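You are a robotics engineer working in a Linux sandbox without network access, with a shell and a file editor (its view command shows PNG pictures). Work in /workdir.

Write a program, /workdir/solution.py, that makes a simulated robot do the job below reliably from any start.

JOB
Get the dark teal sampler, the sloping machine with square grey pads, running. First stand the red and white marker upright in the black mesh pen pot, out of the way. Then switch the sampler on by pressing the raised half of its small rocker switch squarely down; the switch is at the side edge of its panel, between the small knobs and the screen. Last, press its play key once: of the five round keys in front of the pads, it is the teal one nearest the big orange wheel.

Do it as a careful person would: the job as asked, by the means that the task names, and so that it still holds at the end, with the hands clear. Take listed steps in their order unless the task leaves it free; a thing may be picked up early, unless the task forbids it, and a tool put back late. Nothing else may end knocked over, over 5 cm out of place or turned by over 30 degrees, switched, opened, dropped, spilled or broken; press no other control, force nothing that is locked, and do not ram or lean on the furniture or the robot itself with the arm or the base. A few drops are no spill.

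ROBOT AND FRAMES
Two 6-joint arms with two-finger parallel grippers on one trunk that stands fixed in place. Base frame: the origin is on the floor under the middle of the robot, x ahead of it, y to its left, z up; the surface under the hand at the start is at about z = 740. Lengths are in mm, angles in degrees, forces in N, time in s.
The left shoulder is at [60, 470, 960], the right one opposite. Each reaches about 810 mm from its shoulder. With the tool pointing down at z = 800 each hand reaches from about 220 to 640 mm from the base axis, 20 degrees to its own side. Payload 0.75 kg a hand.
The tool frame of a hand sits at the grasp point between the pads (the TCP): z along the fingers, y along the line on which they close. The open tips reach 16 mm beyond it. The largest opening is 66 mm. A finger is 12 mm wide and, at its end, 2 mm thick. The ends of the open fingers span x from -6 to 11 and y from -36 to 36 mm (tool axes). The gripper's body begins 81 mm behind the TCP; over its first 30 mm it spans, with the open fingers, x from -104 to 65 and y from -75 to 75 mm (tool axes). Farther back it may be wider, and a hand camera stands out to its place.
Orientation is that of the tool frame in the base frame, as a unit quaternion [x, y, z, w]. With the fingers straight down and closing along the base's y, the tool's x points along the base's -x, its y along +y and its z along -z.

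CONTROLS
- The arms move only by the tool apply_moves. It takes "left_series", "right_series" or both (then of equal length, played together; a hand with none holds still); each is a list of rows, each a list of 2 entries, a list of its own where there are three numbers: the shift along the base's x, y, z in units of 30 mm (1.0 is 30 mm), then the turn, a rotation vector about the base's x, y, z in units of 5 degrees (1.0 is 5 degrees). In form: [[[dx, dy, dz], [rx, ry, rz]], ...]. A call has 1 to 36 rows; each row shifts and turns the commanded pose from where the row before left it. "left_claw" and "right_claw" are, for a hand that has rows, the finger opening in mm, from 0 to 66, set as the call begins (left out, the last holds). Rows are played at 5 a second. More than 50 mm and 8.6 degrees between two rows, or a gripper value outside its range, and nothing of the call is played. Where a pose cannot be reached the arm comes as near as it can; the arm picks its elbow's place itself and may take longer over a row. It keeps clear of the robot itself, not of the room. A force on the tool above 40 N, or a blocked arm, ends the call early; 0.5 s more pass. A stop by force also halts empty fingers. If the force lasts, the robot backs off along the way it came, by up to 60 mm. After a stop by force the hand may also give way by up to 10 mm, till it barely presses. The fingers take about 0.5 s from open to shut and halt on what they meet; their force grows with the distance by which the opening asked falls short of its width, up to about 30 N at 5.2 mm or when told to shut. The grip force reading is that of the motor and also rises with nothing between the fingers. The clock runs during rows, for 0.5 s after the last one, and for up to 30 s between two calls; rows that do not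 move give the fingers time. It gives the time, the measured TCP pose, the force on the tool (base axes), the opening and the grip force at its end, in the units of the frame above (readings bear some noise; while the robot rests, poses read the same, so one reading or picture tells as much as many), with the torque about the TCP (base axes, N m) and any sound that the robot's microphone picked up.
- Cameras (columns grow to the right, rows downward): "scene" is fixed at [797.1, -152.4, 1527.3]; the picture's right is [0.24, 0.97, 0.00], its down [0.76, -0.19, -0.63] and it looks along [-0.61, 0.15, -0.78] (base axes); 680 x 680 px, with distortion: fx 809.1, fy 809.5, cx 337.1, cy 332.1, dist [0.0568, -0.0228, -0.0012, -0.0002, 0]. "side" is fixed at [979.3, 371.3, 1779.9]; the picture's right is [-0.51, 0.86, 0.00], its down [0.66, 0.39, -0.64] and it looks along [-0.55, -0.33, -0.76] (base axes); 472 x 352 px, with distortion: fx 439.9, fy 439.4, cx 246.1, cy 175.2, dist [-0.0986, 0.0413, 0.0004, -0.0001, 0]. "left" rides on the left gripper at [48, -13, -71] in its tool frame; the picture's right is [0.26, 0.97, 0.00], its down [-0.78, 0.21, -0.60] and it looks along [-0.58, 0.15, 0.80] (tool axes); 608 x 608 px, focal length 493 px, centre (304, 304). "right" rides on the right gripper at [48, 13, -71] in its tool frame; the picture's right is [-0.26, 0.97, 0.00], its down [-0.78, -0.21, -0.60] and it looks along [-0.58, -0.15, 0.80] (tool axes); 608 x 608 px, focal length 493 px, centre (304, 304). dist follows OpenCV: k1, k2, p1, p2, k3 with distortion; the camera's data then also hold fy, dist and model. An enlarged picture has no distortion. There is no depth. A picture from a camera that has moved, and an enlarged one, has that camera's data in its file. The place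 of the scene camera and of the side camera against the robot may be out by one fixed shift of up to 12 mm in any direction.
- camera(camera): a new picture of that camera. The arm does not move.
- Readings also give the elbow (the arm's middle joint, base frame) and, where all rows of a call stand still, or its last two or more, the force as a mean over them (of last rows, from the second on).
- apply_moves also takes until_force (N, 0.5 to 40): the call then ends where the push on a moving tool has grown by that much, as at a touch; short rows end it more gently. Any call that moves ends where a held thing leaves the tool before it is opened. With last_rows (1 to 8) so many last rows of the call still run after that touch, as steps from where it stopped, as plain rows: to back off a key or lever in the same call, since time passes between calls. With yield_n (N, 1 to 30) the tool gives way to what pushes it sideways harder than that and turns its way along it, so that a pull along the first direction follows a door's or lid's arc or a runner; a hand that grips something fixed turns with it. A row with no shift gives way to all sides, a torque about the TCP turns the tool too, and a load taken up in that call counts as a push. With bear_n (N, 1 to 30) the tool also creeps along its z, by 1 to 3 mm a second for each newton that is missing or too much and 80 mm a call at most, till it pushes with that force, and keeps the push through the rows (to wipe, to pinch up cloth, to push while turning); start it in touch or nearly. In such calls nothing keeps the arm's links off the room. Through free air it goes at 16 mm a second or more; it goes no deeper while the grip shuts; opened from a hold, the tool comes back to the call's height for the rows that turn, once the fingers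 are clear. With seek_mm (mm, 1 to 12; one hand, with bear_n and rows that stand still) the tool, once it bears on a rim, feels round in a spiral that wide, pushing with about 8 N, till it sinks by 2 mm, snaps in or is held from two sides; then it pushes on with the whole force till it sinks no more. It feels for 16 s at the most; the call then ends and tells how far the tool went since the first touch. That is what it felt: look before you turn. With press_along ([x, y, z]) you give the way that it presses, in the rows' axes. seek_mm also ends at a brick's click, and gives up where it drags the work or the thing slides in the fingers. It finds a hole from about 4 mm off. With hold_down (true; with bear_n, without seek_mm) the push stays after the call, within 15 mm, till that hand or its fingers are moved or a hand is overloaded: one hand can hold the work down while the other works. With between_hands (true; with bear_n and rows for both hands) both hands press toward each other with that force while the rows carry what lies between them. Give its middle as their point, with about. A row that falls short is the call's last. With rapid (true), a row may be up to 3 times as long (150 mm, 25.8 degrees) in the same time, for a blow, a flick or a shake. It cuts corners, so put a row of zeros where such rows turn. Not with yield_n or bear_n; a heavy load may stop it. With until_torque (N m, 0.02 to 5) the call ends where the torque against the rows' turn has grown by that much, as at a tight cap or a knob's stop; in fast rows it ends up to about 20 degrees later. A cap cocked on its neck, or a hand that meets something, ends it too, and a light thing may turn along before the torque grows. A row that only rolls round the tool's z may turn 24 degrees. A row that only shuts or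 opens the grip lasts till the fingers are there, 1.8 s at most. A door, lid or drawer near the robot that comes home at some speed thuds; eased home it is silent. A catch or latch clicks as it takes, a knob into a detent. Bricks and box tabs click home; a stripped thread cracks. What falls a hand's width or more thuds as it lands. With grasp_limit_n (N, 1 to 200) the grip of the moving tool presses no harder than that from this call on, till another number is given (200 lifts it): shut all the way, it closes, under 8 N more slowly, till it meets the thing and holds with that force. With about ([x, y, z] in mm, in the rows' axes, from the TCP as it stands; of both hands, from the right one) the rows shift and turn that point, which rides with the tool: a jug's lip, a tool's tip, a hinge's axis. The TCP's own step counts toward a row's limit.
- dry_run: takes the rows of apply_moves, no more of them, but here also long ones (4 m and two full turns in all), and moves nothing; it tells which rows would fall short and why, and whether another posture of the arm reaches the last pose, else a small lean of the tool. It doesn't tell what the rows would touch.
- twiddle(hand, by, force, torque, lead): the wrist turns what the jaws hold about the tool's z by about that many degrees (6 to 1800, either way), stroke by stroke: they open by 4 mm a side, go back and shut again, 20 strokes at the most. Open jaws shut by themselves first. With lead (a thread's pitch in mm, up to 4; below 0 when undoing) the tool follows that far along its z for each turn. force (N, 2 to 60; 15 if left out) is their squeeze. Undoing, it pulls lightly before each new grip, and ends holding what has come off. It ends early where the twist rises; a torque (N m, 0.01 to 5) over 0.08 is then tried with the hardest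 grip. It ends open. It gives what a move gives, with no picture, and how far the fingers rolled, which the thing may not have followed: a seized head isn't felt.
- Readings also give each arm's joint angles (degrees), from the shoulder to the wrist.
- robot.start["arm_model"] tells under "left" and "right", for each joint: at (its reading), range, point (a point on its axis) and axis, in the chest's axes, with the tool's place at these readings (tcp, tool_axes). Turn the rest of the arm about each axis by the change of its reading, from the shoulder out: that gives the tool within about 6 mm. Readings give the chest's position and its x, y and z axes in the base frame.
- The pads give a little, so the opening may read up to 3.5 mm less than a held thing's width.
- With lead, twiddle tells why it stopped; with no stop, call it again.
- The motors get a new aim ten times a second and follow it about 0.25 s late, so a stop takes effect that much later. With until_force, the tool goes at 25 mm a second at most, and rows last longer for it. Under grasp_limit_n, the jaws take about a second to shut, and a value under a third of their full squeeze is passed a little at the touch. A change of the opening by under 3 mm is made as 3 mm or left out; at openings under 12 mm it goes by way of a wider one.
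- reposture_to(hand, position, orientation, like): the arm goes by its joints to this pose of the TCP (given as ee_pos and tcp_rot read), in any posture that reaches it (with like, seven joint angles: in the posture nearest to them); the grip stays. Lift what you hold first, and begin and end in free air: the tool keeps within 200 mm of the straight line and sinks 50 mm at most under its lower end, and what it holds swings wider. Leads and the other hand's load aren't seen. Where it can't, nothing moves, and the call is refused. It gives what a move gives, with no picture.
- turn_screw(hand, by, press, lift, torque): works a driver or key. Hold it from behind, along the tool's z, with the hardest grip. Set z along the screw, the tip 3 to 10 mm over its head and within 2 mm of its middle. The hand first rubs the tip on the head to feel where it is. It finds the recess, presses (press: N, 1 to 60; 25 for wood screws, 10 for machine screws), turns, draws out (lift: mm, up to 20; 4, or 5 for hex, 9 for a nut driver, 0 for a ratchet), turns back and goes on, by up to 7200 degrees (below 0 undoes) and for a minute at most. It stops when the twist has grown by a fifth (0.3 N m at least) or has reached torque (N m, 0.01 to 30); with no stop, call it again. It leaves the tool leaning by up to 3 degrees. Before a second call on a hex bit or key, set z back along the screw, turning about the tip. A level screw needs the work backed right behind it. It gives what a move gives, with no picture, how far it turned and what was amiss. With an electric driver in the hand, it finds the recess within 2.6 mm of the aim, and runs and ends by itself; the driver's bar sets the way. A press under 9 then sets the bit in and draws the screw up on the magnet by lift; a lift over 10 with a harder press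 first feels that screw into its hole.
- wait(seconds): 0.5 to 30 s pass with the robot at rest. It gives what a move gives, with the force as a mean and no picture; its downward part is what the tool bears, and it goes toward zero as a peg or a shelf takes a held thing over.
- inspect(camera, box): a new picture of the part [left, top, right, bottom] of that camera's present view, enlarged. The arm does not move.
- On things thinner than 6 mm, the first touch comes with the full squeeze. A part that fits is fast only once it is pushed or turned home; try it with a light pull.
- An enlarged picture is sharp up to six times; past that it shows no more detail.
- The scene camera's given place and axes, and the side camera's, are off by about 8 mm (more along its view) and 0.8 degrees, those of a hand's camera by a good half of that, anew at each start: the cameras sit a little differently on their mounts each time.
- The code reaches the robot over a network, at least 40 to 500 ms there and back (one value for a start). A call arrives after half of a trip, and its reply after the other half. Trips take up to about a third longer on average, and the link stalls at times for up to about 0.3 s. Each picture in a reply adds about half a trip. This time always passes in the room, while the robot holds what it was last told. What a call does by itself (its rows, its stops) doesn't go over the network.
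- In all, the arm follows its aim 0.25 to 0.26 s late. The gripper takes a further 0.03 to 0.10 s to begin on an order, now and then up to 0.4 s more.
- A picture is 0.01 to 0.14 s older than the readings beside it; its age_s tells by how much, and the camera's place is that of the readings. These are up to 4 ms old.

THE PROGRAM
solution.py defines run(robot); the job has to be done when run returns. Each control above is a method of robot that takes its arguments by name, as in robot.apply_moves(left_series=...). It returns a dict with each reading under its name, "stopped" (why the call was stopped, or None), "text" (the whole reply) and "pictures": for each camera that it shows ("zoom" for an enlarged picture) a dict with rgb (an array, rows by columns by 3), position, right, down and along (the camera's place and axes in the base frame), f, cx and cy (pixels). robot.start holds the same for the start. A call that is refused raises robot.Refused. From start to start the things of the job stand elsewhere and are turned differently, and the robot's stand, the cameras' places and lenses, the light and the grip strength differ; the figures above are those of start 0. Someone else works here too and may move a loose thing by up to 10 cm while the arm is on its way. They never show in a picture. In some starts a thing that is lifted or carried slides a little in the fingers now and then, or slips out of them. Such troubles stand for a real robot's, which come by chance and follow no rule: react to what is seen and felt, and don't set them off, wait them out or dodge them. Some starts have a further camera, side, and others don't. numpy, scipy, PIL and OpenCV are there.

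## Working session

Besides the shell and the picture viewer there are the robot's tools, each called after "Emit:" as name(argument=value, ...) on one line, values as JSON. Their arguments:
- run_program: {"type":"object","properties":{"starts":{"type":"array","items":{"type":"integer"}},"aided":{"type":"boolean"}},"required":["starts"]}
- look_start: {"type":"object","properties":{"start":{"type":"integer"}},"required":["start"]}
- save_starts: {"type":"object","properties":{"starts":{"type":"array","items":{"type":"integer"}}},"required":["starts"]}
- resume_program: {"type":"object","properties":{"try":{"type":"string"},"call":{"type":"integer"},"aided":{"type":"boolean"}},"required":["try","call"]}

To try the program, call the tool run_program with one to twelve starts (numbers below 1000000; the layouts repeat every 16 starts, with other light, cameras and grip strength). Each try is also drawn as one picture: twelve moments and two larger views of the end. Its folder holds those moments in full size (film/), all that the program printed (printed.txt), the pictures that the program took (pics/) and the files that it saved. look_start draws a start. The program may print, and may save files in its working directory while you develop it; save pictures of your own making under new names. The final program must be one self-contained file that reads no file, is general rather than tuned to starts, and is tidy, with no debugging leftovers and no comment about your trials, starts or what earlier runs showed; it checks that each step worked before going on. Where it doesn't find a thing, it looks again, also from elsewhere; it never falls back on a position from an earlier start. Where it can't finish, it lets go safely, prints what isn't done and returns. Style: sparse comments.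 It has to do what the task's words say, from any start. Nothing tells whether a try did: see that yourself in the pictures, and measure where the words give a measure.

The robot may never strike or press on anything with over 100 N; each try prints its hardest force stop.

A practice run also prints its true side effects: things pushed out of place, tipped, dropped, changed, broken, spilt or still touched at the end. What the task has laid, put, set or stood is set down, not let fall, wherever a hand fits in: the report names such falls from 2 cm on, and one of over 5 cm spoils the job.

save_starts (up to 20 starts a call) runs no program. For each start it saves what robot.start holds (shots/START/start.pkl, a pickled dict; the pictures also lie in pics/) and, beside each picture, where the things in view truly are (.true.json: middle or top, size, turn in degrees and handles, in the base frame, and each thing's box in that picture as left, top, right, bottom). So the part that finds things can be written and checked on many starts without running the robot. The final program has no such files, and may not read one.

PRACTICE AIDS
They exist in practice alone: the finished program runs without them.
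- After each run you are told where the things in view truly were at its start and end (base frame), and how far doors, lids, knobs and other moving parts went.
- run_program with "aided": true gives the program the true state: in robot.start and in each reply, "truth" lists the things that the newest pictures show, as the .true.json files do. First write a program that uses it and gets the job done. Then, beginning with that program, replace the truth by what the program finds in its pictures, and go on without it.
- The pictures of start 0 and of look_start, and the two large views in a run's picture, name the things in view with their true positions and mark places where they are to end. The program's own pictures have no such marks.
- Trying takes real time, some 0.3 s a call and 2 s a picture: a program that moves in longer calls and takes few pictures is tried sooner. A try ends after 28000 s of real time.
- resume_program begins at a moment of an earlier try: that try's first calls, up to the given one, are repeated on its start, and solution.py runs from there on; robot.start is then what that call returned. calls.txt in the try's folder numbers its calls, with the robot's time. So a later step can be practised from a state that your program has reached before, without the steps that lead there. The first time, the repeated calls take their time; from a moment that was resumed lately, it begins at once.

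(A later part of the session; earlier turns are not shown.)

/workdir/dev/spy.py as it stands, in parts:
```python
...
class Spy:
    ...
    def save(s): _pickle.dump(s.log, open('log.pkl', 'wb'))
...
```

View /workdir/runs/053_start304/film.png

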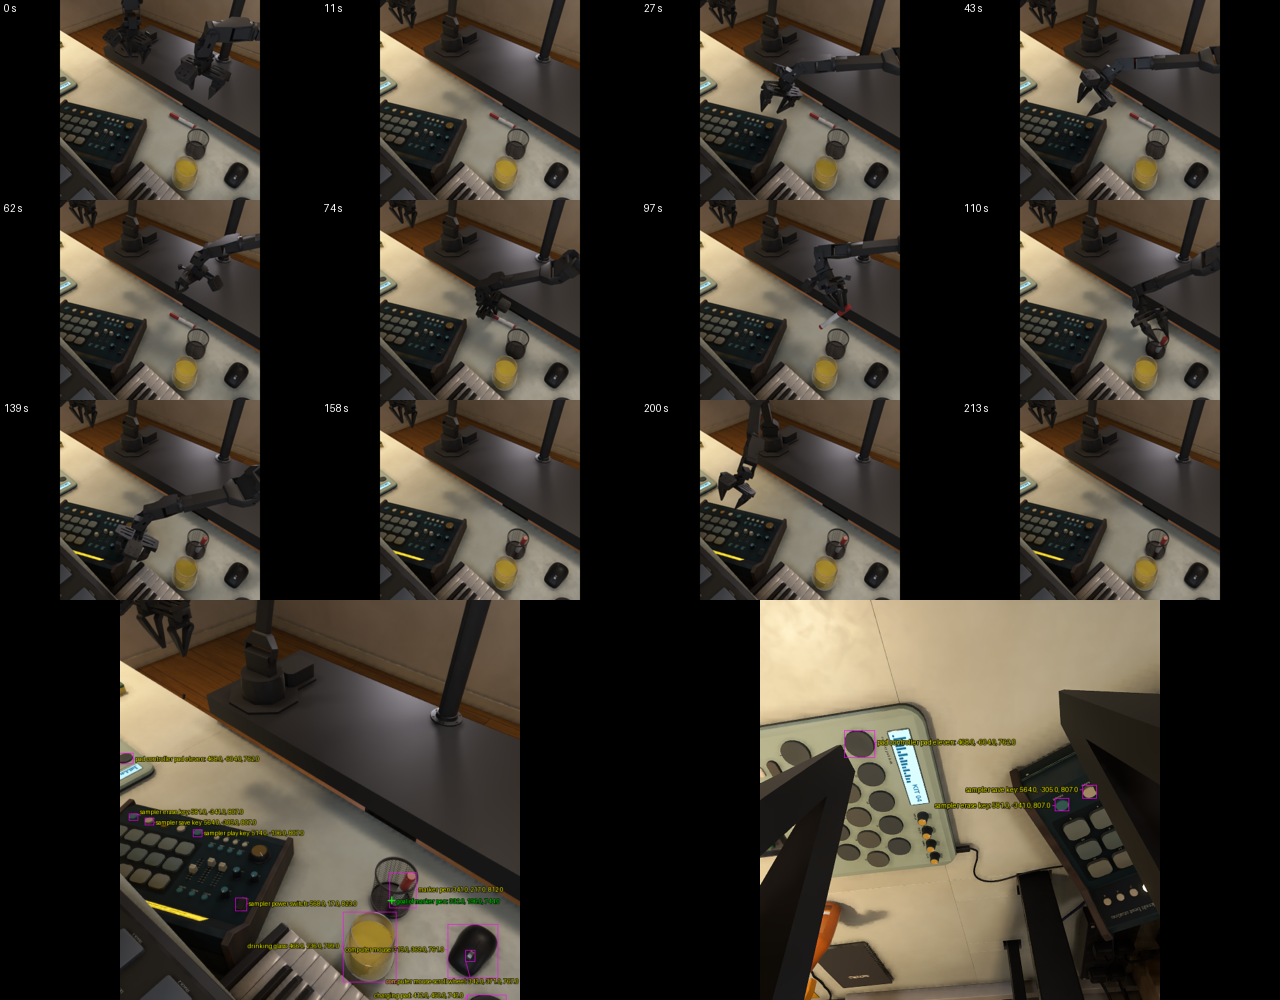

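Emit:
run_program(starts=[308,309,310,311,312,313,314,315], aided=false)

```text
start 308: the program ran to its end; ended at 160 s after 60 calls; force stops 0; side effects: none; picture: runs/054_start308/film.png
truly, at the start (base frame, mm): marker pen middle [288.0, -66.0, 749.0], turned 31.0 degrees; sampler power switch middle [484.0, -389.0, 822.0], turned to -12.0 degrees (shut -12.0, open 12.0); sampler play key middle [296.0, -502.0, 807.0], slid to -0.0 (shut 0.0, open 2.0); sampler decay slider middle [384.0, -457.0, 819.0], slid to 4.0 (shut 0.0, open 50.0); sampler attack slider middle [397.0, -434.0, 820.0], slid to 8.0 (shut 0.0, open 50.0); sampler tempo wheel middle [363.0, -363.0, 814.0], turned to 90.0 degrees (shut 0.0, open 270.0); sampler song key middle [350.0, -427.0, 808.0], slid to -0.0 (shut 0.0, open 2.0); sampler step key middle [325.0, -418.0, 806.0], slid to -0.0 (shut 0.0, open 2.0); sampler loop key middle [357.0, -406.0, 808.0], slid to -0.0 (shut 0.0, open 2.0); sampler volume knob middle [415.0, -404.0, 823.0], turned to 135.0 degrees (shut 0.0, open 270.0); sampler bar key middle [333.0, -397.0, 806.0], slid to -0.0 (shut 0.0, open 2.0); sampler trim key middle [342.0, -447.0, 808.0], slid to -0.0 (shut 0.0, open 2.0); sampler tap key middle [318.0, -438.0, 806.0], slid to -0.0 (shut 0.0, open 2.0); sampler load key middle [334.0, -468.0, 808.0], slid to -0.0 (shut 0.0, open 2.0); sampler undo key middle [310.0, -459.0, 806.0], slid to -0.0 (shut 0.0, open 2.0); sampler filter slider middle [400.0, -491.0, 822.0], slid to 30.0 (shut 0.0, open 50.0)
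truly, at the end (base frame, mm): marker pen middle [509.0, -59.0, 811.0], turned -17.0 degrees; sampler power switch middle [485.0, -390.0, 823.0], turned to 12.0 degrees (shut -12.0, open 12.0); sampler play key middle [296.0, -502.0, 807.0], slid to -0.0 (shut 0.0, open 2.0); sampler decay slider middle [384.0, -457.0, 819.0], slid to 4.0 (shut 0.0, open 50.0); sampler filter slider middle [400.0, -491.0, 822.0], slid to 30.0 (shut 0.0, open 50.0); sampler attack slider middle [397.0, -434.0, 820.0], slid to 8.0 (shut 0.0, open 50.0); sampler load key middle [334.0, -468.0, 808.0], slid to -0.0 (shut 0.0, open 2.0); sampler trim key middle [342.0, -447.0, 808.0], slid to -0.0 (shut 0.0, open 2.0); sampler song key middle [350.0, -427.0, 808.0], slid to -0.0 (shut 0.0, open 2.0); sampler pad one middle [342.0, -519.0, 812.0], slid to -0.0 (shut 0.0, open 2.0); sampler undo key middle [310.0, -459.0, 806.0], slid to -0.0 (shut 0.0, open 2.0); sampler tap key middle [318.0, -438.0, 806.0], slid to -0.0 (shut 0.0, open 2.0); sampler volume knob middle [415.0, -404.0, 823.0], turned to 135.0 degrees (shut 0.0, open 270.0); sampler step key middle [325.0, -418.0, 806.0], slid to -0.0 (shut 0.0, open 2.0); sampler loop key middle [357.0, -406.0, 808.0], slid to -0.0 (shut 0.0, open 2.0); sampler pad six middle [384.0, -534.0, 817.0], slid to -0.0 (shut 0.0, open 2.0)
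truly, parts that move: sampler power switch turns from -12 (shut) to 12 (open) degrees: -12 at the start, -12 to 12 on the way, 12 at the end; sampler play key slides from 0 (shut) to 2 (open) mm: -0 at the start, -0 to 2 on the way, -0 at the end; sampler decay slider slides from 0 (shut) to 50 (open) mm: 4 at the start, 4 to 4 on the way, 4 at the end; sampler attack slider slides from 0 (shut) to 50 (open) mm: 8 at the start, 8 to 8 on the way, 8 at the end; sampler tempo wheel turns from 0 (shut) to 270 (open) degrees: 90 at the start, 90 to 90 on the way, 90 at the end; sampler song key slides from 0 (shut) to 2 (open) mm: -0 at the start, -0 to -0 on the way, -0 at the end; sampler step key slides from 0 (shut) to 2 (open) mm: -0 at the start, -0 to -0 on the way, -0 at the end; sampler loop key slides from 0 (shut) to 2 (open) mm: -0 at the start, -0 to -0 on the way, -0 at the end
The play key clicked once.
Done: the marker stands in the pot, the sampler is on and its play key was pressed.

start 309: the program ran to its end; ended at 212 s after 76 calls; force stops 0; side effects: none; picture: runs/054_start309/film.png
truly, at the start (base frame, mm): marker pen middle [281.0, 127.0, 749.0], turned -51.0 degrees; pen pot top [401.0, 235.0, 744.0], turned 38.0 degrees; sampler power switch middle [618.0, 17.0, 822.0], turned to -12.0 degrees (shut -12.0, open 12.0); sampler play key middle [564.0, -196.0, 807.0], slid to -0.0 (shut 0.0, open 2.0); sampler tempo wheel middle [514.0, -50.0, 814.0], turned to 90.0 degrees (shut 0.0, open 270.0); sampler bar key middle [516.0, -96.0, 806.0], slid to -0.0 (shut 0.0, open 2.0); sampler step key middle [525.0, -116.0, 806.0], slid to -0.0 (shut 0.0, open 2.0); sampler loop key middle [539.0, -85.0, 808.0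], slid to -0.0 (shut 0.0, open 2.0); sampler tap key middle [535.0, -136.0, 806.0], slid to -0.0 (shut 0.0, open 2.0); sampler song key middle [549.0, -105.0, 808.0], slid to -0.0 (shut 0.0, open 2.0); sampler undo key middle [544.0, -156.0, 806.0], slid to -0.0 (shut 0.0, open 2.0); sampler trim key middle [558.0, -125.0, 808.0], slid to -0.0 (shut 0.0, open 2.0); sampler record gain knob middle [563.0, -9.0, 823.0], turned to 135.0 degrees (shut 0.0, open 270.0); pen pot middle [401.0, 235.0, 789.0], turned 38.0 degrees; sampler load key middle [567.0, -145.0, 808.0], slid to -0.0 (shut 0.0, open 2.0); sampler volume knob middle [579.0, -42.0, 823.0], turned to 135.0 degrees (shut 0.0, open 270.0)
truly, at the end (base frame, mm): marker pen middle [402.0, 238.0, 811.0], turned 58.0 degrees; pen pot top [401.0, 235.0, 744.0], turned 38.0 degrees; sampler power switch middle [619.0, 17.0, 823.0], turned to 12.0 degrees (shut -12.0, open 12.0); sampler play key middle [564.0, -196.0, 807.0], slid to -0.0 (shut 0.0, open 2.0); computer mouse scroll wheel middle [392.0, 370.0, 767.0], turned to -0.0 degrees (shut 0.0, open 360.0); computer mouse middle [365.0, 369.0, 761.0], turned -92.0 degrees; charging pad middle [462.0, 450.0, 745.0], turned -90.0 degrees; computer keyboard enter key middle [356.0, 604.0, 750.0], slid to -0.0 (shut 0.0, open 2.0); pen pot middle [401.0, 235.0, 789.0], turned 38.0 degrees; pad controller pad eleven middle [518.0, -604.0, 762.0], slid to -0.0 (shut 0.0, open 2.0); drinking glass middle [516.0, 236.0, 799.0], turned -90.0 degrees; midi keyboard middle d key middle [626.0, 428.0, 794.0], turned to -0.0 degrees (shut 0.0, open 3.0); midi keyboard tenor a key middle [631.0, 498.0, 794.0], turned to -0.0 degrees (shut 0.0, open 3.0); midi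 keyboard tenor g key middle [631.0, 522.0, 794.0], turned to -0.0 degrees (shut 0.0, open 3.0); sampler save key middle [614.0, -305.0, 807.0], slid to -0.0 (shut 0.0, open 2.0); midi keyboard tenor b key middle [637.0, 473.0, 794.0], turned to -0.0 degrees (shut 0.0, open 3.0)
truly, parts that move: sampler power switch turns from -12 (shut) to 12 (open) degrees: -12 at the start, -12 to 12 on the way, 12 at the end; sampler play key slides from 0 (shut) to 2 (open) mm: -0 at the start, -0 to 2 on the way, -0 at the end; sampler tempo wheel turns from 0 (shut) to 270 (open) degrees: 90 at the start, 90 to 90 on the way, 90 at the end; sampler bar key slides from 0 (shut) to 2 (open) mm: -0 at the start, -0 to -0 on the way, -0 at the end; sampler step key slides from 0 (shut) to 2 (open) mm: -0 at the start, -0 to -0 on the way, -0 at the end; sampler loop key slides from 0 (shut) to 2 (open) mm: -0 at the start, -0 to -0 on the way, -0 at the end; sampler tap key slides from 0 (shut) to 2 (open) mm: -0 at the start, -0 to -0 on the way, -0 at the end; sampler song key slides from 0 (shut) to 2 (open) mm: -0 at the start, -0 to -0 on the way, -0 at the end
The play key clicked once.
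Done: the marker stands in the pot, the sampler is on and its play key was pressed.

start 310: the program ran to its end; ended at 246 s after 81 calls; force stops 0; side effects: none; picture: runs/054_start310/film.png
truly, at the start (base frame, mm): marker pen middle [303.0, 91.0, 749.0], turned 87.0 degrees; pen pot top [238.0, 241.0, 744.0], turned -136.0 degrees; sampler power switch middle [568.0, 17.0, 822.0], turned to -12.0 degrees (shut -12.0, open 12.0); sampler play key middle [514.0, -196.0, 807.0], slid to -0.0 (shut 0.0, open 2.0); sampler tempo wheel middle [464.0, -50.0, 814.0], turned to 90.0 degrees (shut 0.0, open 270.0); sampler bar key middle [466.0, -96.0, 806.0], slid to -0.0 (shut 0.0, open 2.0); sampler step key middle [475.0, -116.0, 806.0], slid to -0.0 (shut 0.0, open 2.0); sampler loop key middle [489.0, -85.0, 808.0], slid to -0.0 (shut 0.0, open 2.0); sampler tap key middle [485.0, -136.0, 806.0], slid to -0.0 (shut 0.0, open 2.0); sampler song key middle [499.0, -105.0, 808.0], slid to -0.0 (shut 0.0, open 2.0); sampler record gain knob middle [513.0, -9.0, 823.0], turned to 135.0 degrees (shut 0.0, open 270.0); sampler undo key middle [494.0, -155.0, 806.0], slid to -0.0 (shut 0.0, open 2.0); sampler trim key middle [508.0, -125.0, 808.0], slid to -0.0 (shut 0.0, open 2.0); sampler volume knob middle [529.0, -42.0, 823.0], turned to 135.0 degrees (shut 0.0, open 270.0); sampler attack slider middle [538.0, -77.0, 820.0], slid to 8.0 (shut 0.0, open 50.0); sampler load key middle [517.0, -145.0, 808.0], slid to -0.0 (shut 0.0, open 2.0)
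truly, at the end (base frame, mm): marker pen middle [238.0, 241.0, 811.0], turned -143.0 degrees; pen pot top [238.0, 241.0, 744.0], turned -136.0 degrees; sampler power switch middle [569.0, 17.0, 823.0], turned to 12.0 degrees (shut -12.0, open 12.0); sampler play key middle [514.0, -196.0, 807.0], slid to -0.0 (shut 0.0, open 2.0); computer mouse scroll wheel middle [342.0, 370.0, 767.0], turned to -0.0 degrees (shut 0.0, open 360.0); computer mouse middle [315.0, 369.0, 761.0], turned -92.0 degrees; charging pad middle [412.0, 450.0, 745.0], turned -90.0 degrees; computer keyboard enter key middle [306.0, 604.0, 750.0], slid to -0.0 (shut 0.0, open 2.0); midi keyboard middle d key middle [576.0, 428.0, 794.0], turned to -0.0 degrees (shut 0.0, open 3.0); pad controller pad eleven middle [468.0, -604.0, 762.0], slid to -0.0 (shut 0.0, open 2.0); pen pot middle [238.0, 241.0, 789.0], turned -136.0 degrees; midi keyboard tenor a key middle [581.0, 498.0, 794.0], turned to -0.0 degrees (shut 0.0, open 3.0); drinking glass middle [466.0, 236.0, 799.0], turned -90.0 degrees; midi keyboard middle c key middle [588.0, 453.0, 794.0], turned to -0.0 degrees (shut 0.0, open 3.0); midi keyboard tenor b key middle [587.0, 473.0, 794.0], turned to -0.0 degrees (shut 0.0, open 3.0); midi keyboard middle e key middle [588.0, 403.0, 794.0], turned to -0.0 degrees (shut 0.0, open 3.0)
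truly, parts that move: sampler power switch turns from -12 (shut) to 12 (open) degrees: -12 at the start, -12 to 12 on the way, 12 at the end; sampler play key slides from 0 (shut) to 2 (open) mm: -0 at the start, -0 to 2 on the way, -0 at the end; sampler tempo wheel turns from 0 (shut) to 270 (open) degrees: 90 at the start, 90 to 90 on the way, 90 at the end; sampler bar key slides from 0 (shut) to 2 (open) mm: -0 at the start, -0 to -0 on the way, -0 at the end; sampler step key slides from 0 (shut) to 2 (open) mm: -0 at the start, -0 to -0 on the way, -0 at the end; sampler loop key slides from 0 (shut) to 2 (open) mm: -0 at the start, -0 to -0 on the way, -0 at the end; sampler tap key slides from 0 (shut) to 2 (open) mm: -0 at the start, -0 to -0 on the way, -0 at the end; sampler song key slides from 0 (shut) to 2 (open) mm: -0 at the start, -0 to -0 on the way, -0 at the end
The play key clicked once.
Done: the marker stands in the pot, the sampler is on and its play key was pressed.

start 311: the program ran to its end; ended at 212 s after 75 calls; force stops 0; side effects: none; picture: runs/054_start311/film.png
truly, at the start (base frame, mm): marker pen middle [354.0, 106.0, 749.0], turned 163.0 degrees; pen pot top [246.0, 290.0, 744.0], turned 100.0 degrees; sampler power switch middle [618.0, -33.0, 822.0], turned to -12.0 degrees (shut -12.0, open 12.0); sampler play key middle [564.0, -246.0, 807.0], slid to -0.0 (shut 0.0, open 2.0); sampler tempo wheel middle [514.0, -100.0, 814.0], turned to 90.0 degrees (shut 0.0, open 270.0); sampler bar key middle [516.0, -146.0, 806.0], slid to -0.0 (shut 0.0, open 2.0); sampler step key middle [525.0, -166.0, 806.0], slid to -0.0 (shut 0.0, open 2.0); sampler loop key middle [540.0, -135.0, 808.0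], slid to -0.0 (shut 0.0, open 2.0); sampler record gain knob middle [563.0, -58.0, 823.0], turned to 135.0 degrees (shut 0.0, open 270.0); sampler tap key middle [535.0, -185.0, 806.0], slid to -0.0 (shut 0.0, open 2.0); sampler song key middle [549.0, -155.0, 808.0], slid to -0.0 (shut 0.0, open 2.0); sampler volume knob middle [579.0, -92.0, 823.0], turned to 135.0 degrees (shut 0.0, open 270.0); sampler trim key middle [558.0, -175.0, 808.0], slid to -0.0 (shut 0.0, open 2.0); sampler undo key middle [544.0, -205.0, 806.0], slid to -0.0 (shut 0.0, open 2.0); sampler attack slider middle [588.0, -127.0, 820.0], slid to 8.0 (shut 0.0, open 50.0); sampler load key middle [567.0, -194.0, 808.0], slid to -0.0 (shut 0.0, open 2.0)
truly, at the end (base frame, mm): marker pen middle [247.0, 291.0, 811.0], turned 93.0 degrees; pen pot top [246.0, 290.0, 744.0], turned 100.0 degrees; sampler power switch middle [618.0, -33.0, 823.0], turned to 12.0 degrees (shut -12.0, open 12.0); sampler play key middle [564.0, -246.0, 807.0], slid to -0.0 (shut 0.0, open 2.0); computer mouse scroll wheel middle [392.0, 321.0, 767.0], turned to -0.0 degrees (shut 0.0, open 360.0); computer keyboard up key middle [337.0, 539.0, 748.0], slid to -0.0 (shut 0.0, open 2.0); computer keyboard right key middle [316.0, 535.0, 747.0], slid to -0.0 (shut 0.0, open 2.0); pen pot middle [246.0, 290.0, 789.0], turned 100.0 degrees; computer keyboard close bracket key middle [378.0, 547.0, 751.0], slid to -0.0 (shut 0.0, open 2.0); computer keyboard enter key middle [356.0, 554.0, 750.0], slid to -0.0 (shut 0.0, open 2.0); computer mouse middle [365.0, 319.0, 761.0], turned -92.0 degrees; computer keyboard slash key middle [333.0, 560.0, 748.0], slid to -0.0 (shut 0.0, open 2.0); computer keyboard down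 key middle [312.0, 556.0, 747.0], slid to -0.0 (shut 0.0, open 2.0); computer keyboard delete key middle [399.0, 551.0, 753.0], slid to -0.0 (shut 0.0, open 2.0); computer keyboard open bracket key middle [374.0, 568.0, 751.0], slid to -0.0 (shut 0.0, open 2.0); computer keyboard minus key middle [395.0, 572.0, 753.0], slid to -0.0 (shut 0.0, open 2.0)
truly, parts that move: sampler power switch turns from -12 (shut) to 12 (open) degrees: -12 at the start, -12 to 12 on the way, 12 at the end; sampler play key slides from 0 (shut) to 2 (open) mm: -0 at the start, -0 to 2 on the way, -0 at the end; sampler tempo wheel turns from 0 (shut) to 270 (open) degrees: 90 at the start, 90 to 90 on the way, 90 at the end; sampler bar key slides from 0 (shut) to 2 (open) mm: -0 at the start, -0 to -0 on the way, -0 at the end; sampler step key slides from 0 (shut) to 2 (open) mm: -0 at the start, -0 to -0 on the way, -0 at the end; sampler loop key slides from 0 (shut) to 2 (open) mm: -0 at the start, -0 to -0 on the way, -0 at the end; sampler record gain knob turns from 0 (shut) to 270 (open) degrees: 135 at the start, 135 to 135 on the way, 135 at the end; sampler tap key slides from 0 (shut) to 2 (open) mm: -0 at the start, -0 to -0 on the way, -0 at the end
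The play key clicked once.
Done: the marker stands in the pot, the sampler is on and its play key was pressed.

start 312: the program ran to its end; ended at 260 s after 84 calls; force stops 0; side effects: none; picture: runs/054_start312/film.png
truly, at the start (base frame, mm): marker pen middle [231.0, 61.0, 749.0], turned 93.0 degrees; sampler power switch middle [568.0, 17.0, 822.0], turned to -12.0 degrees (shut -12.0, open 12.0); sampler play key middle [514.0, -196.0, 807.0], slid to -0.0 (shut 0.0, open 2.0); sampler tempo wheel middle [464.0, -50.0, 814.0], turned to 90.0 degrees (shut 0.0, open 270.0); sampler bar key middle [466.0, -96.0, 806.0], slid to -0.0 (shut 0.0, open 2.0); sampler step key middle [475.0, -116.0, 806.0], slid to -0.0 (shut 0.0, open 2.0); sampler tap key middle [485.0, -135.0, 806.0], slid to -0.0 (shut 0.0, open 2.0); pen pot middle [278.0, 234.0, 789.0], turned 121.0 degrees; sampler loop key middle [490.0, -85.0, 808.0], slid to -0.0 (shut 0.0, open 2.0); sampler song key middle [499.0, -105.0, 808.0], slid to -0.0 (shut 0.0, open 2.0); sampler undo key middle [494.0, -155.0, 806.0], slid to -0.0 (shut 0.0, open 2.0); sampler trim key middle [508.0, -125.0, 808.0], slid to -0.0 (shut 0.0, open 2.0); drinking glass middle [466.0, 236.0, 799.0], turned -90.0 degrees; sampler load key middle [517.0, -144.0, 808.0], slid to -0.0 (shut 0.0, open 2.0); sampler volume knob middle [529.0, -42.0, 823.0], turned to 135.0 degrees (shut 0.0, open 270.0); sampler record gain knob middle [513.0, -8.0, 823.0], turned to 135.0 degrees (shut 0.0, open 270.0)
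truly, at the end (base frame, mm): marker pen middle [274.0, 236.0, 811.0], turned 91.0 degrees; sampler power switch middle [568.0, 17.0, 823.0], turned to 12.0 degrees (shut -12.0, open 12.0); sampler play key middle [514.0, -196.0, 807.0], slid to -0.0 (shut 0.0, open 2.0); computer mouse scroll wheel middle [342.0, 371.0, 767.0], turned to -0.0 degrees (shut 0.0, open 360.0); computer mouse middle [315.0, 369.0, 761.0], turned -92.0 degrees; charging pad middle [412.0, 450.0, 745.0], turned -90.0 degrees; pen pot middle [278.0, 234.0, 789.0], turned 121.0 degrees; computer keyboard enter key middle [306.0, 604.0, 750.0], slid to -0.0 (shut 0.0, open 2.0); pad controller pad eleven middle [468.0, -604.0, 762.0], slid to -0.0 (shut 0.0, open 2.0); drinking glass middle [466.0, 236.0, 799.0], turned -90.0 degrees; midi keyboard middle d key middle [576.0, 428.0, 794.0], turned to -0.0 degrees (shut 0.0, open 3.0); sampler erase key middle [581.0, -341.0, 807.0], slid to -0.0 (shut 0.0, open 2.0); midi keyboard tenor a key middle [581.0, 498.0, 794.0], turned to -0.0 degrees (shut 0.0, open 3.0); midi keyboard middle c key middle [588.0, 453.0, 794.0], turned to -0.0 degrees (shut 0.0, open 3.0); sampler save key middle [564.0, -305.0, 807.0], slid to -0.0 (shut 0.0, open 2.0); midi keyboard tenor b key middle [587.0, 473.0, 794.0], turned to -0.0 degrees (shut 0.0, open 3.0)
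truly, parts that move: sampler power switch turns from -12 (shut) to 12 (open) degrees: -12 at the start, -12 to 12 on the way, 12 at the end; sampler play key slides from 0 (shut) to 2 (open) mm: -0 at the start, -0 to 1.9 on the way, -0 at the end; sampler tempo wheel turns from 0 (shut) to 270 (open) degrees: 90 at the start, 90 to 90 on the way, 90 at the end; sampler bar key slides from 0 (shut) to 2 (open) mm: -0 at the start, -0 to -0 on the way, -0 at the end; sampler step key slides from 0 (shut) to 2 (open) mm: -0 at the start, -0 to -0 on the way, -0 at the end; sampler tap key slides from 0 (shut) to 2 (open) mm: -0 at the start, -0 to -0 on the way, -0 at the end; sampler loop key slides from 0 (shut) to 2 (open) mm: -0 at the start, -0 to -0 on the way, -0 at the end; sampler song key slides from 0 (shut) to 2 (open) mm: -0 at the start, -0 to -0 on the way, -0 at the end
The play key clicked once.
Done: the marker stands in the pot, the sampler is on and its play key was pressed.

start 313: the program ran to its end; ended at 203 s after 75 calls; force stops 0; side effects: none; picture: runs/054_start313/film.png
truly, at the start (base frame, mm): marker pen middle [253.0, 185.0, 749.0], turned -110.0 degrees; pen pot top [368.0, 230.0, 744.0], turned -116.0 degrees; sampler power switch middle [618.0, 67.0, 822.0], turned to -12.0 degrees (shut -12.0, open 12.0); sampler play key middle [564.0, -146.0, 807.0], slid to -0.0 (shut 0.0, open 2.0); sampler bar key middle [516.0, -46.0, 806.0], slid to -0.0 (shut 0.0, open 2.0); sampler step key middle [525.0, -66.0, 806.0], slid to -0.0 (shut 0.0, open 2.0); sampler tap key middle [535.0, -85.0, 806.0], slid to -0.0 (shut 0.0, open 2.0); sampler tempo wheel middle [514.0, 0.0, 814.0], turned to 90.0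 degrees (shut 0.0, open 270.0); sampler undo key middle [544.0, -105.0, 806.0], slid to -0.0 (shut 0.0, open 2.0); pen pot middle [368.0, 230.0, 789.0], turned -116.0 degrees; sampler loop key middle [540.0, -35.0, 808.0], slid to -0.0 (shut 0.0, open 2.0); sampler song key middle [549.0, -55.0, 808.0], slid to -0.0 (shut 0.0, open 2.0); sampler trim key middle [558.0, -75.0, 808.0], slid to -0.0 (shut 0.0, open 2.0); sampler load key middle [567.0, -94.0, 808.0], slid to -0.0 (shut 0.0, open 2.0); sampler stop key middle [581.0, -182.0, 807.0], slid to -0.0 (shut 0.0, open 2.0); sampler decay slider middle [595.0, -52.0, 819.0], slid to 4.0 (shut 0.0, open 50.0)
truly, at the end (base frame, mm): marker pen middle [368.0, 252.0, 811.0], turned 87.0 degrees; pen pot top [368.0, 230.0, 744.0], turned -116.0 degrees; sampler power switch middle [618.0, 67.0, 823.0], turned to 12.0 degrees (shut -12.0, open 12.0); sampler play key middle [564.0, -146.0, 807.0], slid to -0.0 (shut 0.0, open 2.0); computer mouse scroll wheel middle [392.0, 421.0, 767.0], turned to -0.0 degrees (shut 0.0, open 360.0); computer mouse middle [365.0, 419.0, 761.0], turned -92.0 degrees; charging pad middle [462.0, 500.0, 745.0], turned -90.0 degrees; pen pot middle [368.0, 230.0, 789.0], turned -116.0 degrees; drinking glass middle [516.0, 286.0, 799.0], turned -90.0 degrees; pad controller pad eleven middle [518.0, -554.0, 762.0], slid to -0.0 (shut 0.0, open 2.0); computer keyboard right key middle [316.0, 635.0, 747.0], slid to -0.0 (shut 0.0, open 2.0); computer keyboard up key middle [337.0, 639.0, 748.0], slid to -0.0 (shut 0.0, open 2.0); computer keyboard close bracket key middle [378.0, 647.0, 751.0], slid to -0.0 (shut 0.0, open 2.0); computer keyboard enter key middle [356.0, 654.0,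 750.0], slid to -0.0 (shut 0.0, open 2.0); computer keyboard delete key middle [399.0, 651.0, 753.0], slid to -0.0 (shut 0.0, open 2.0); computer keyboard down key middle [312.0, 656.0, 747.0], slid to -0.0 (shut 0.0, open 2.0)
truly, parts that move: sampler power switch turns from -12 (shut) to 12 (open) degrees: -12 at the start, -12 to 12 on the way, 12 at the end; sampler play key slides from 0 (shut) to 2 (open) mm: -0 at the start, -0 to 2 on the way, -0 at the end; sampler bar key slides from 0 (shut) to 2 (open) mm: -0 at the start, -0 to -0 on the way, -0 at the end; sampler step key slides from 0 (shut) to 2 (open) mm: -0 at the start, -0 to -0 on the way, -0 at the end; sampler tap key slides from 0 (shut) to 2 (open) mm: -0 at the start, -0 to -0 on the way, -0 at the end; sampler tempo wheel turns from 0 (shut) to 270 (open) degrees: 90 at the start, 90 to 90 on the way, 90 at the end; sampler undo key slides from 0 (shut) to 2 (open) mm: -0 at the start, -0 to -0 on the way, -0 at the end; sampler loop key slides from 0 (shut) to 2 (open) mm: -0 at the start, -0 to -0 on the way, -0 at the end
The play key clicked once.
Done: the marker stands in the pot, the sampler is on and its play key was pressed.

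start 314: the program ran to its end; ended at 205 s after 80 calls; force stops 0; side effects: none; picture: runs/054_start314/film.png
truly, at the start (base frame, mm): marker pen middle [278.0, 63.0, 749.0], turned 19.0 degrees; pen pot top [235.0, 211.0, 744.0], turned 51.0 degrees; sampler power switch middle [568.0, -33.0, 822.0], turned to -12.0 degrees (shut -12.0, open 12.0); sampler play key middle [514.0, -246.0, 807.0], slid to -0.0 (shut 0.0, open 2.0); sampler tempo wheel middle [464.0, -100.0, 814.0], turned to 90.0 degrees (shut 0.0, open 270.0); sampler bar key middle [466.0, -146.0, 806.0], slid to -0.0 (shut 0.0, open 2.0); sampler step key middle [475.0, -166.0, 806.0], slid to -0.0 (shut 0.0, open 2.0); sampler loop key middle [490.0, -135.0, 808.0], slid to -0.0 (shut 0.0, open 2.0); sampler tap key middle [485.0, -185.0, 806.0], slid to -0.0 (shut 0.0, open 2.0); sampler song key middle [499.0, -155.0, 808.0], slid to -0.0 (shut 0.0, open 2.0); sampler undo key middle [494.0, -205.0, 806.0], slid to -0.0 (shut 0.0, open 2.0); sampler trim key middle [508.0, -175.0, 808.0], slid to -0.0 (shut 0.0, open 2.0); sampler record gain knob middle [513.0, -58.0, 823.0], turned to 135.0 degrees (shut 0.0, open 270.0); sampler volume knob middle [529.0, -92.0, 823.0], turned to 135.0 degrees (shut 0.0, open 270.0); sampler load key middle [517.0, -194.0, 808.0], slid to -0.0 (shut 0.0, open 2.0); sampler attack slider middle [538.0, -127.0, 820.0], slid to 8.0 (shut 0.0, open 50.0)
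truly, at the end (base frame, mm): marker pen middle [214.0, 203.0, 812.0], turned -160.0 degrees; pen pot top [235.0, 211.0, 744.0], turned 52.0 degrees; sampler power switch middle [568.0, -33.0, 823.0], turned to 11.8 degrees (shut -12.0, open 12.0); sampler play key middle [514.0, -246.0, 807.0], slid to -0.0 (shut 0.0, open 2.0); computer mouse scroll wheel middle [342.0, 321.0, 767.0], turned to -0.0 degrees (shut 0.0, open 360.0); computer keyboard up key middle [287.0, 539.0, 748.0], slid to -0.0 (shut 0.0, open 2.0); computer keyboard enter key middle [306.0, 554.0, 750.0], slid to -0.0 (shut 0.0, open 2.0); charging pad middle [412.0, 400.0, 745.0], turned -90.0 degrees; computer mouse middle [315.0, 319.0, 761.0], turned -92.0 degrees; sampler save key middle [564.0, -355.0, 807.0], slid to -0.0 (shut 0.0, open 2.0); sampler record key middle [548.0, -318.0, 807.0], slid to -0.0 (shut 0.0, open 2.0); sampler erase key middle [581.0, -391.0, 807.0], slid to -0.0 (shut 0.0, open 2.0); sampler stop key middle [531.0, -282.0, 807.0], slid to -0.0 (shut 0.0, open 2.0); midi keyboard tenor a key middle [581.0, 448.0, 794.0], turned to -0.0 degrees (shut 0.0, open 3.0); midi keyboard tenor g key middle [581.0, 472.0, 794.0], turned to -0.0 degrees (shut 0.0, open 3.0); midi keyboard middle d key middle [576.0, 378.0, 794.0], turned to -0.0 degrees (shut 0.0, open 3.0)
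truly, parts that move: sampler power switch turns from -12 (shut) to 12 (open) degrees: -12 at the start, -12 to 12 on the way, 11.8 at the end; sampler play key slides from 0 (shut) to 2 (open) mm: -0 at the start, -0 to 2 on the way, -0 at the end; sampler tempo wheel turns from 0 (shut) to 270 (open) degrees: 90 at the start, 90 to 90 on the way, 90 at the end; sampler bar key slides from 0 (shut) to 2 (open) mm: -0 at the start, -0 to -0 on the way, -0 at the end; sampler step key slides from 0 (shut) to 2 (open) mm: -0 at the start, -0 to -0 on the way, -0 at the end; sampler loop key slides from 0 (shut) to 2 (open) mm: -0 at the start, -0 to -0 on the way, -0 at the end; sampler tap key slides from 0 (shut) to 2 (open) mm: -0 at the start, -0 to -0 on the way, -0 at the end; sampler song key slides from 0 (shut) to 2 (open) mm: -0 at the start, -0 to -0 on the way, -0 at the end
The play key clicked once.
Done: the marker stands in the pot, the sampler is on and its play key was pressed.

start 315: the program ran to its end; ended at 246 s after 85 calls; force stops 0; side effects: none; picture: runs/054_start315/film.png
truly, at the start (base frame, mm): marker pen middle [325.0, 118.0, 749.0], turned -151.0 degrees; pen pot top [398.0, 262.0, 744.0], turned -150.0 degrees; sampler power switch middle [618.0, 17.0, 822.0], turned to -12.0 degrees (shut -12.0, open 12.0); sampler play key middle [564.0, -196.0, 807.0], slid to -0.0 (shut 0.0, open 2.0); pen pot middle [398.0, 262.0, 789.0], turned -150.0 degrees; drinking glass middle [516.0, 236.0, 799.0], turned -90.0 degrees; sampler tempo wheel middle [514.0, -50.0, 814.0], turned to 90.0 degrees (shut 0.0, open 270.0); sampler bar key middle [516.0, -96.0, 806.0], slid to -0.0 (shut 0.0, open 2.0);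 sampler step key middle [525.0, -116.0, 806.0], slid to -0.0 (shut 0.0, open 2.0); sampler loop key middle [540.0, -85.0, 808.0], slid to -0.0 (shut 0.0, open 2.0); computer mouse scroll wheel middle [392.0, 371.0, 767.0], turned to -0.0 degrees (shut 0.0, open 360.0); sampler tap key middle [535.0, -135.0, 806.0], slid to -0.0 (shut 0.0, open 2.0); sampler song key middle [549.0, -105.0, 808.0], slid to -0.0 (shut 0.0, open 2.0); sampler undo key middle [544.0, -155.0, 806.0], slid to -0.0 (shut 0.0, open 2.0); computer mouse middle [365.0, 369.0, 761.0], turned -92.0 degrees; sampler trim key middle [558.0, -125.0, 808.0], slid to -0.0 (shut 0.0, open 2.0)
truly, at the end (base frame, mm): marker pen middle [398.0, 261.0, 811.0], turned 25.0 degrees; pen pot top [398.0, 262.0, 744.0], turned -150.0 degrees; sampler power switch middle [618.0, 17.0, 823.0], turned to 12.0 degrees (shut -12.0, open 12.0); sampler play key middle [564.0, -196.0, 807.0], slid to -0.0 (shut 0.0, open 2.0); computer mouse scroll wheel middle [392.0, 371.0, 767.0], turned to -0.0 degrees (shut 0.0, open 360.0); computer mouse middle [365.0, 369.0, 761.0], turned -92.0 degrees; computer keyboard up key middle [337.0, 589.0, 748.0], slid to -0.0 (shut 0.0, open 2.0); charging pad middle [462.0, 450.0, 745.0], turned -90.0 degrees; computer keyboard enter key middle [356.0, 604.0, 750.0], slid to -0.0 (shut 0.0, open 2.0); pen pot middle [398.0, 262.0, 789.0], turned -150.0 degrees; computer keyboard delete key middle [399.0, 601.0, 753.0], slid to -0.0 (shut 0.0, open 2.0); pad controller pad eleven middle [518.0, -604.0, 762.0], slid to -0.0 (shut 0.0, open 2.0); drinking glass middle [516.0, 236.0, 799.0], turned -90.0 degrees; midi keyboard middle d key middle [626.0, 428.0, 794.0], turned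 to -0.0 degrees (shut 0.0, open 3.0); midi keyboard tenor a key middle [631.0, 498.0, 794.0], turned to -0.0 degrees (shut 0.0, open 3.0); sampler save key middle [614.0, -305.0, 807.0], slid to -0.0 (shut 0.0, open 2.0)
truly, parts that move: sampler power switch turns from -12 (shut) to 12 (open) degrees: -12 at the start, -12 to 12 on the way, 12 at the end; sampler play key slides from 0 (shut) to 2 (open) mm: -0 at the start, -0 to 2 on the way, -0 at the end; sampler tempo wheel turns from 0 (shut) to 270 (open) degrees: 90 at the start, 90 to 90 on the way, 90 at the end; sampler bar key slides from 0 (shut) to 2 (open) mm: -0 at the start, -0 to -0 on the way, -0 at the end; sampler step key slides from 0 (shut) to 2 (open) mm: -0 at the start, -0 to -0 on the way, -0 at the end; sampler loop key slides from 0 (shut) to 2 (open) mm: -0 at the start, -0 to -0 on the way, -0 at the end; computer mouse scroll wheel turns from 0 (shut) to 360 (open) degrees: -0 at the start, -0 to -0 on the way, -0 at the end; sampler tap key slides from 0 (shut) to 2 (open) mm: -0 at the start, -0 to -0 on the way, -0 at the end
The play key clicked once.
Done: the marker stands in the pot, the sampler is on and its play key was pressed.
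```

View /workdir/runs/054_start308/film.png

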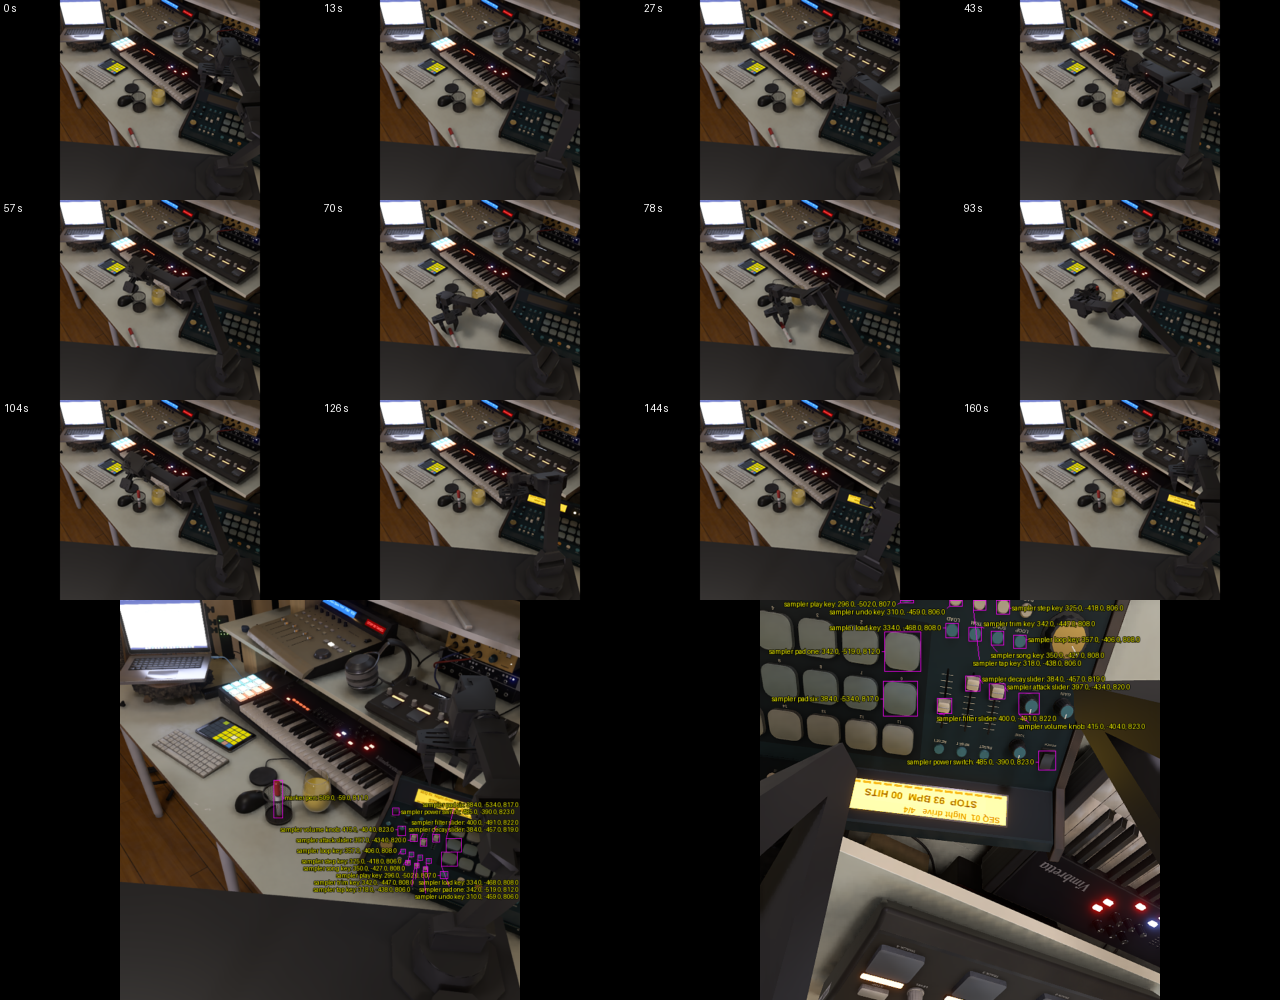

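```bash
cd /workdir && for d in runs/053_* runs/054_*; do echo "$d reposture=$(grep -c reposture_to $d/calls.txt) calls=$(wc -l < $d/calls.txt) $(ls $d | tr '\n' ' ')"; done; echo; cut -c1-170 runs/053_start301/calls.txt | head -100
```

```text
runs/053_start300 reposture=2 calls=77 calls.txt film film.png pics printed.txt solution.py 
runs/053_start301 reposture=2 calls=94 calls.txt film film.png pics printed.txt solution.py 
runs/053_start302 reposture=2 calls=80 calls.txt film film.png pics printed.txt solution.py 
runs/053_start303 reposture=2 calls=76 calls.txt film film.png pics printed.txt solution.py 
runs/053_start304 reposture=2 calls=77 calls.txt film film.png pics printed.txt solution.py 
runs/053_start305 reposture=2 calls=74 calls.txt film film.png pics printed.txt solution.py 
runs/053_start306 reposture=2 calls=78 calls.txt film film.png pics printed.txt solution.py 
runs/053_start307 reposture=2 calls=74 calls.txt film film.png pics printed.txt solution.py 
runs/054_start308 reposture=2 calls=60 calls.txt film film.png pics printed.txt solution.py 
runs/054_start309 reposture=2 calls=76 calls.txt film film.png pics printed.txt solution.py 
runs/054_start310 reposture=2 calls=81 calls.txt film film.png pics printed.txt solution.py 
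runs/054_start311 reposture=2 calls=75 calls.txt film film.png pics printed.txt solution.py 
runs/054_start312 reposture=2 calls=84 calls.txt film film.png pics printed.txt solution.py 
runs/054_start313 reposture=2 calls=75 calls.txt film film.png pics printed.txt solution.py 
runs/054_start314 reposture=2 calls=80 calls.txt film film.png pics printed.txt solution.py 
runs/054_start315 reposture=2 calls=85 calls.txt film film.png pics printed.txt solution.py 

1 1.1 s reposture_to
2 5.9 s apply_moves
3 6.9 s reposture_to
4 11.7 s apply_moves
5 11.9 s camera
6 12.4 s camera
7 21.1 s apply_moves
8 21.3 s camera
9 26.5 s apply_moves
10 26.8 s camera
11 35.1 s apply_moves
12 38.7 s apply_moves
13 39.0 s camera
14 43.0 s apply_moves
15 43.3 s camera
16 49.5 s apply_moves
17 49.8 s camera
18 52.7 s apply_moves
19 52.9 s camera
20 55.3 s apply_moves
21 55.6 s camera
22 65.4 s apply_moves
23 66.8 s apply_moves
24 67.1 s camera
25 68.9 s apply_moves
26 69.1 s camera
27 70.9 s apply_moves
28 71.2 s camera
29 73.2 s apply_moves
30 74.8 s apply_moves
31 77.7 s apply_moves
32 80.1 s apply_moves
33 88.2 s apply_moves
34 90.8 s apply_moves
35 91.0 s camera
36 93.8 s apply_moves
37 95.9 s apply_moves
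38 96.2 s camera
39 99.2 s apply_moves
40 101.4 s apply_moves
41 103.3 s apply_moves
42 106.8 s apply_moves
43 107.0 s camera
44 111.9 s apply_moves
45 112.2 s camera
46 122.8 s apply_moves
47 125.2 s apply_moves
48 131.0 s apply_moves
49 131.2 s camera
50 138.3 s apply_moves
51 138.5 s camera
52 143.3 s apply_moves
53 143.6 s camera
54 152.2 s apply_moves
55 154.8 s apply_moves
56 155.1 s camera
57 159.5 s apply_moves
58 159.7 s camera
59 172.2 s apply_moves
60 173.9 s apply_moves
61 175.3 s apply_moves
62 176.5 s apply_moves
63 177.7 s apply_moves
64 179.2 s apply_moves
65 180.6 s apply_moves
66 181.9 s apply_moves
67 183.0 s apply_moves
68 184.6 s apply_moves
69 186.2 s apply_moves
70 187.4 s apply_moves
71 188.5 s apply_moves
72 192.9 s apply_moves
73 194.7 s apply_moves
74 196.3 s apply_moves
75 201.6 s apply_moves
76 201.8 s camera
77 205.6 s apply_moves
78 205.9 s camera
79 217.7 s apply_moves
80 219.1 s apply_moves
81 220.5 s apply_moves
82 221.7 s apply_moves
83 226.2 s apply_moves
84 228.2 s apply_moves
85 229.6 s apply_moves
86 234.9 s apply_moves
87 235.2 s camera
88 242.8 s apply_moves
89 244.2 s apply_moves
90 245.6 s apply_moves
91 246.8 s apply_moves
92 250.8 s apply_moves
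93 251.9 s apply_moves
94 256.7 s apply_moves
```

```bash
cd /workdir && ls runs/053_start301/pics | grep png | tail -6; ls runs/053_start304/film runs/054_start308/film; python3 - <<'E'
from PIL import Image
import glob
p=sorted(glob.glob('runs/053_start301/pics/*.png'))[-3:]
im=Image.new('RGB',(1500,500))
for i,f in enumerate(p):
    im.paste(Image.open(f).convert('RGB').resize((500,500)),(500*i,0))
im.save('view/s301_switch.png'); print(p)
E
for d in runs/053_* runs/054_*; do echo -n "$d: "; awk '{printf "%s", substr($4,1,1)}' $d/calls.txt; echo; done
```

```text
071_right.png
075_right.png
077_right.png
098_right.png
101_right.png
112_right.png
runs/053_start304/film:
00_0s.png
01_11s.png
02_27s.png
03_43s.png
04_62s.png
05_74s.png
06_97s.png
07_110s.png
08_139s.png
09_158s.png
10_200s.png
11_213s.png

runs/054_start308/film:
00_0s.png
01_13s.png
02_27s.png
03_43s.png
04_57s.png
05_70s.png
06_78s.png
07_93s.png
08_104s.png
09_126s.png
10_144s.png
11_160s.png
['runs/053_start301/pics/098_right.png', 'runs/053_start301/pics/101_right.png', 'runs/053_start301/pics/112_right.png']
runs/053_start300: raraccacacaacacacacacaacacacaaaaaacaacaaaacacaaaaaaaaaaaacaacacaacacacaaaaaaa
runs/053_start301: raraccacacaacacacacacaacacacaaaaaacaacaaaacacaaacacacaacacaaaaaaaaaaaaaaaaacacaaaaaaaacaaaaaaa
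runs/053_start302: raraccacaacaacacacacacacaaacacacacaaaaacaacaaaacacaaacacacaacacaaaaaaaaacaaaaaaa
runs/053_start303: raraccacacaacacacacacaacacacaaaaaaacaacaaaacacaaacacacaacacaaaaaaaaacaaaaaaa
runs/053_start304: raraccacaacacaacacacacacacacaaaaaaacaacaaaacacaaaaaaaaacaaacacacaacacaaaaaaaa
runs/053_start305: raraccacacacaaacacacacacacacaaaaacaacaaaacacaaaaaaaacaaacacacaacacaaaaaaaa
runs/053_start306: raraccacaacacaacacacacaacaacacaaaaacacaacaaaacacaaaaaaaacaaacacacaacacaaaaaaaa
runs/053_start307: raraccacaacaacacacacacaacacacaaaaaacaacaaaacacaacacacacacaaaaaaaacaaaaaaaa
runs/054_start308: raccracacacacaacacacacacacacaaaaacaacaaaacacaaaaaaaacaaaaaaa
runs/054_start309: raraccacaacaacacacacacacacacaaaaaacaacaaaacacaaaaaaaaacaaacacacaacacaaaaaaaa
runs/054_start310: raraccaacaacacacacacacacaacacaaaaaacaacaaaacaaaacacaaaaaaaacaaacacacaacacaaaaaaaa
runs/054_start311: raraccacacaacacaacacacaacacacaaaaaacaacaaaacacaacacacaacacaaaaaaaaacaaaaaaa
runs/054_start312: raraccacaacacaacacacacacacacacacaaaaaaacacaacaaaacacaaaaaaaacaaacacacaacacacaaaaaaaa
runs/054_start313: raraccacaacacaacacacacacacacaaaaaacaacaaaacacaaaaaaaaacaacacacaaacacaaaaaaa
runs/054_start314: raraccacacaacacacacacacacacaaaaaacacaaacaaaacacaacacacaacacaaaaaaaaaaaacaaaaaaaa
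runs/054_start315: raraccacacaacacacacacaacacaaacacacacacaaaaaacaacaaaacacaaaaaaaacaaacacacaacacaaaaaaaa
```

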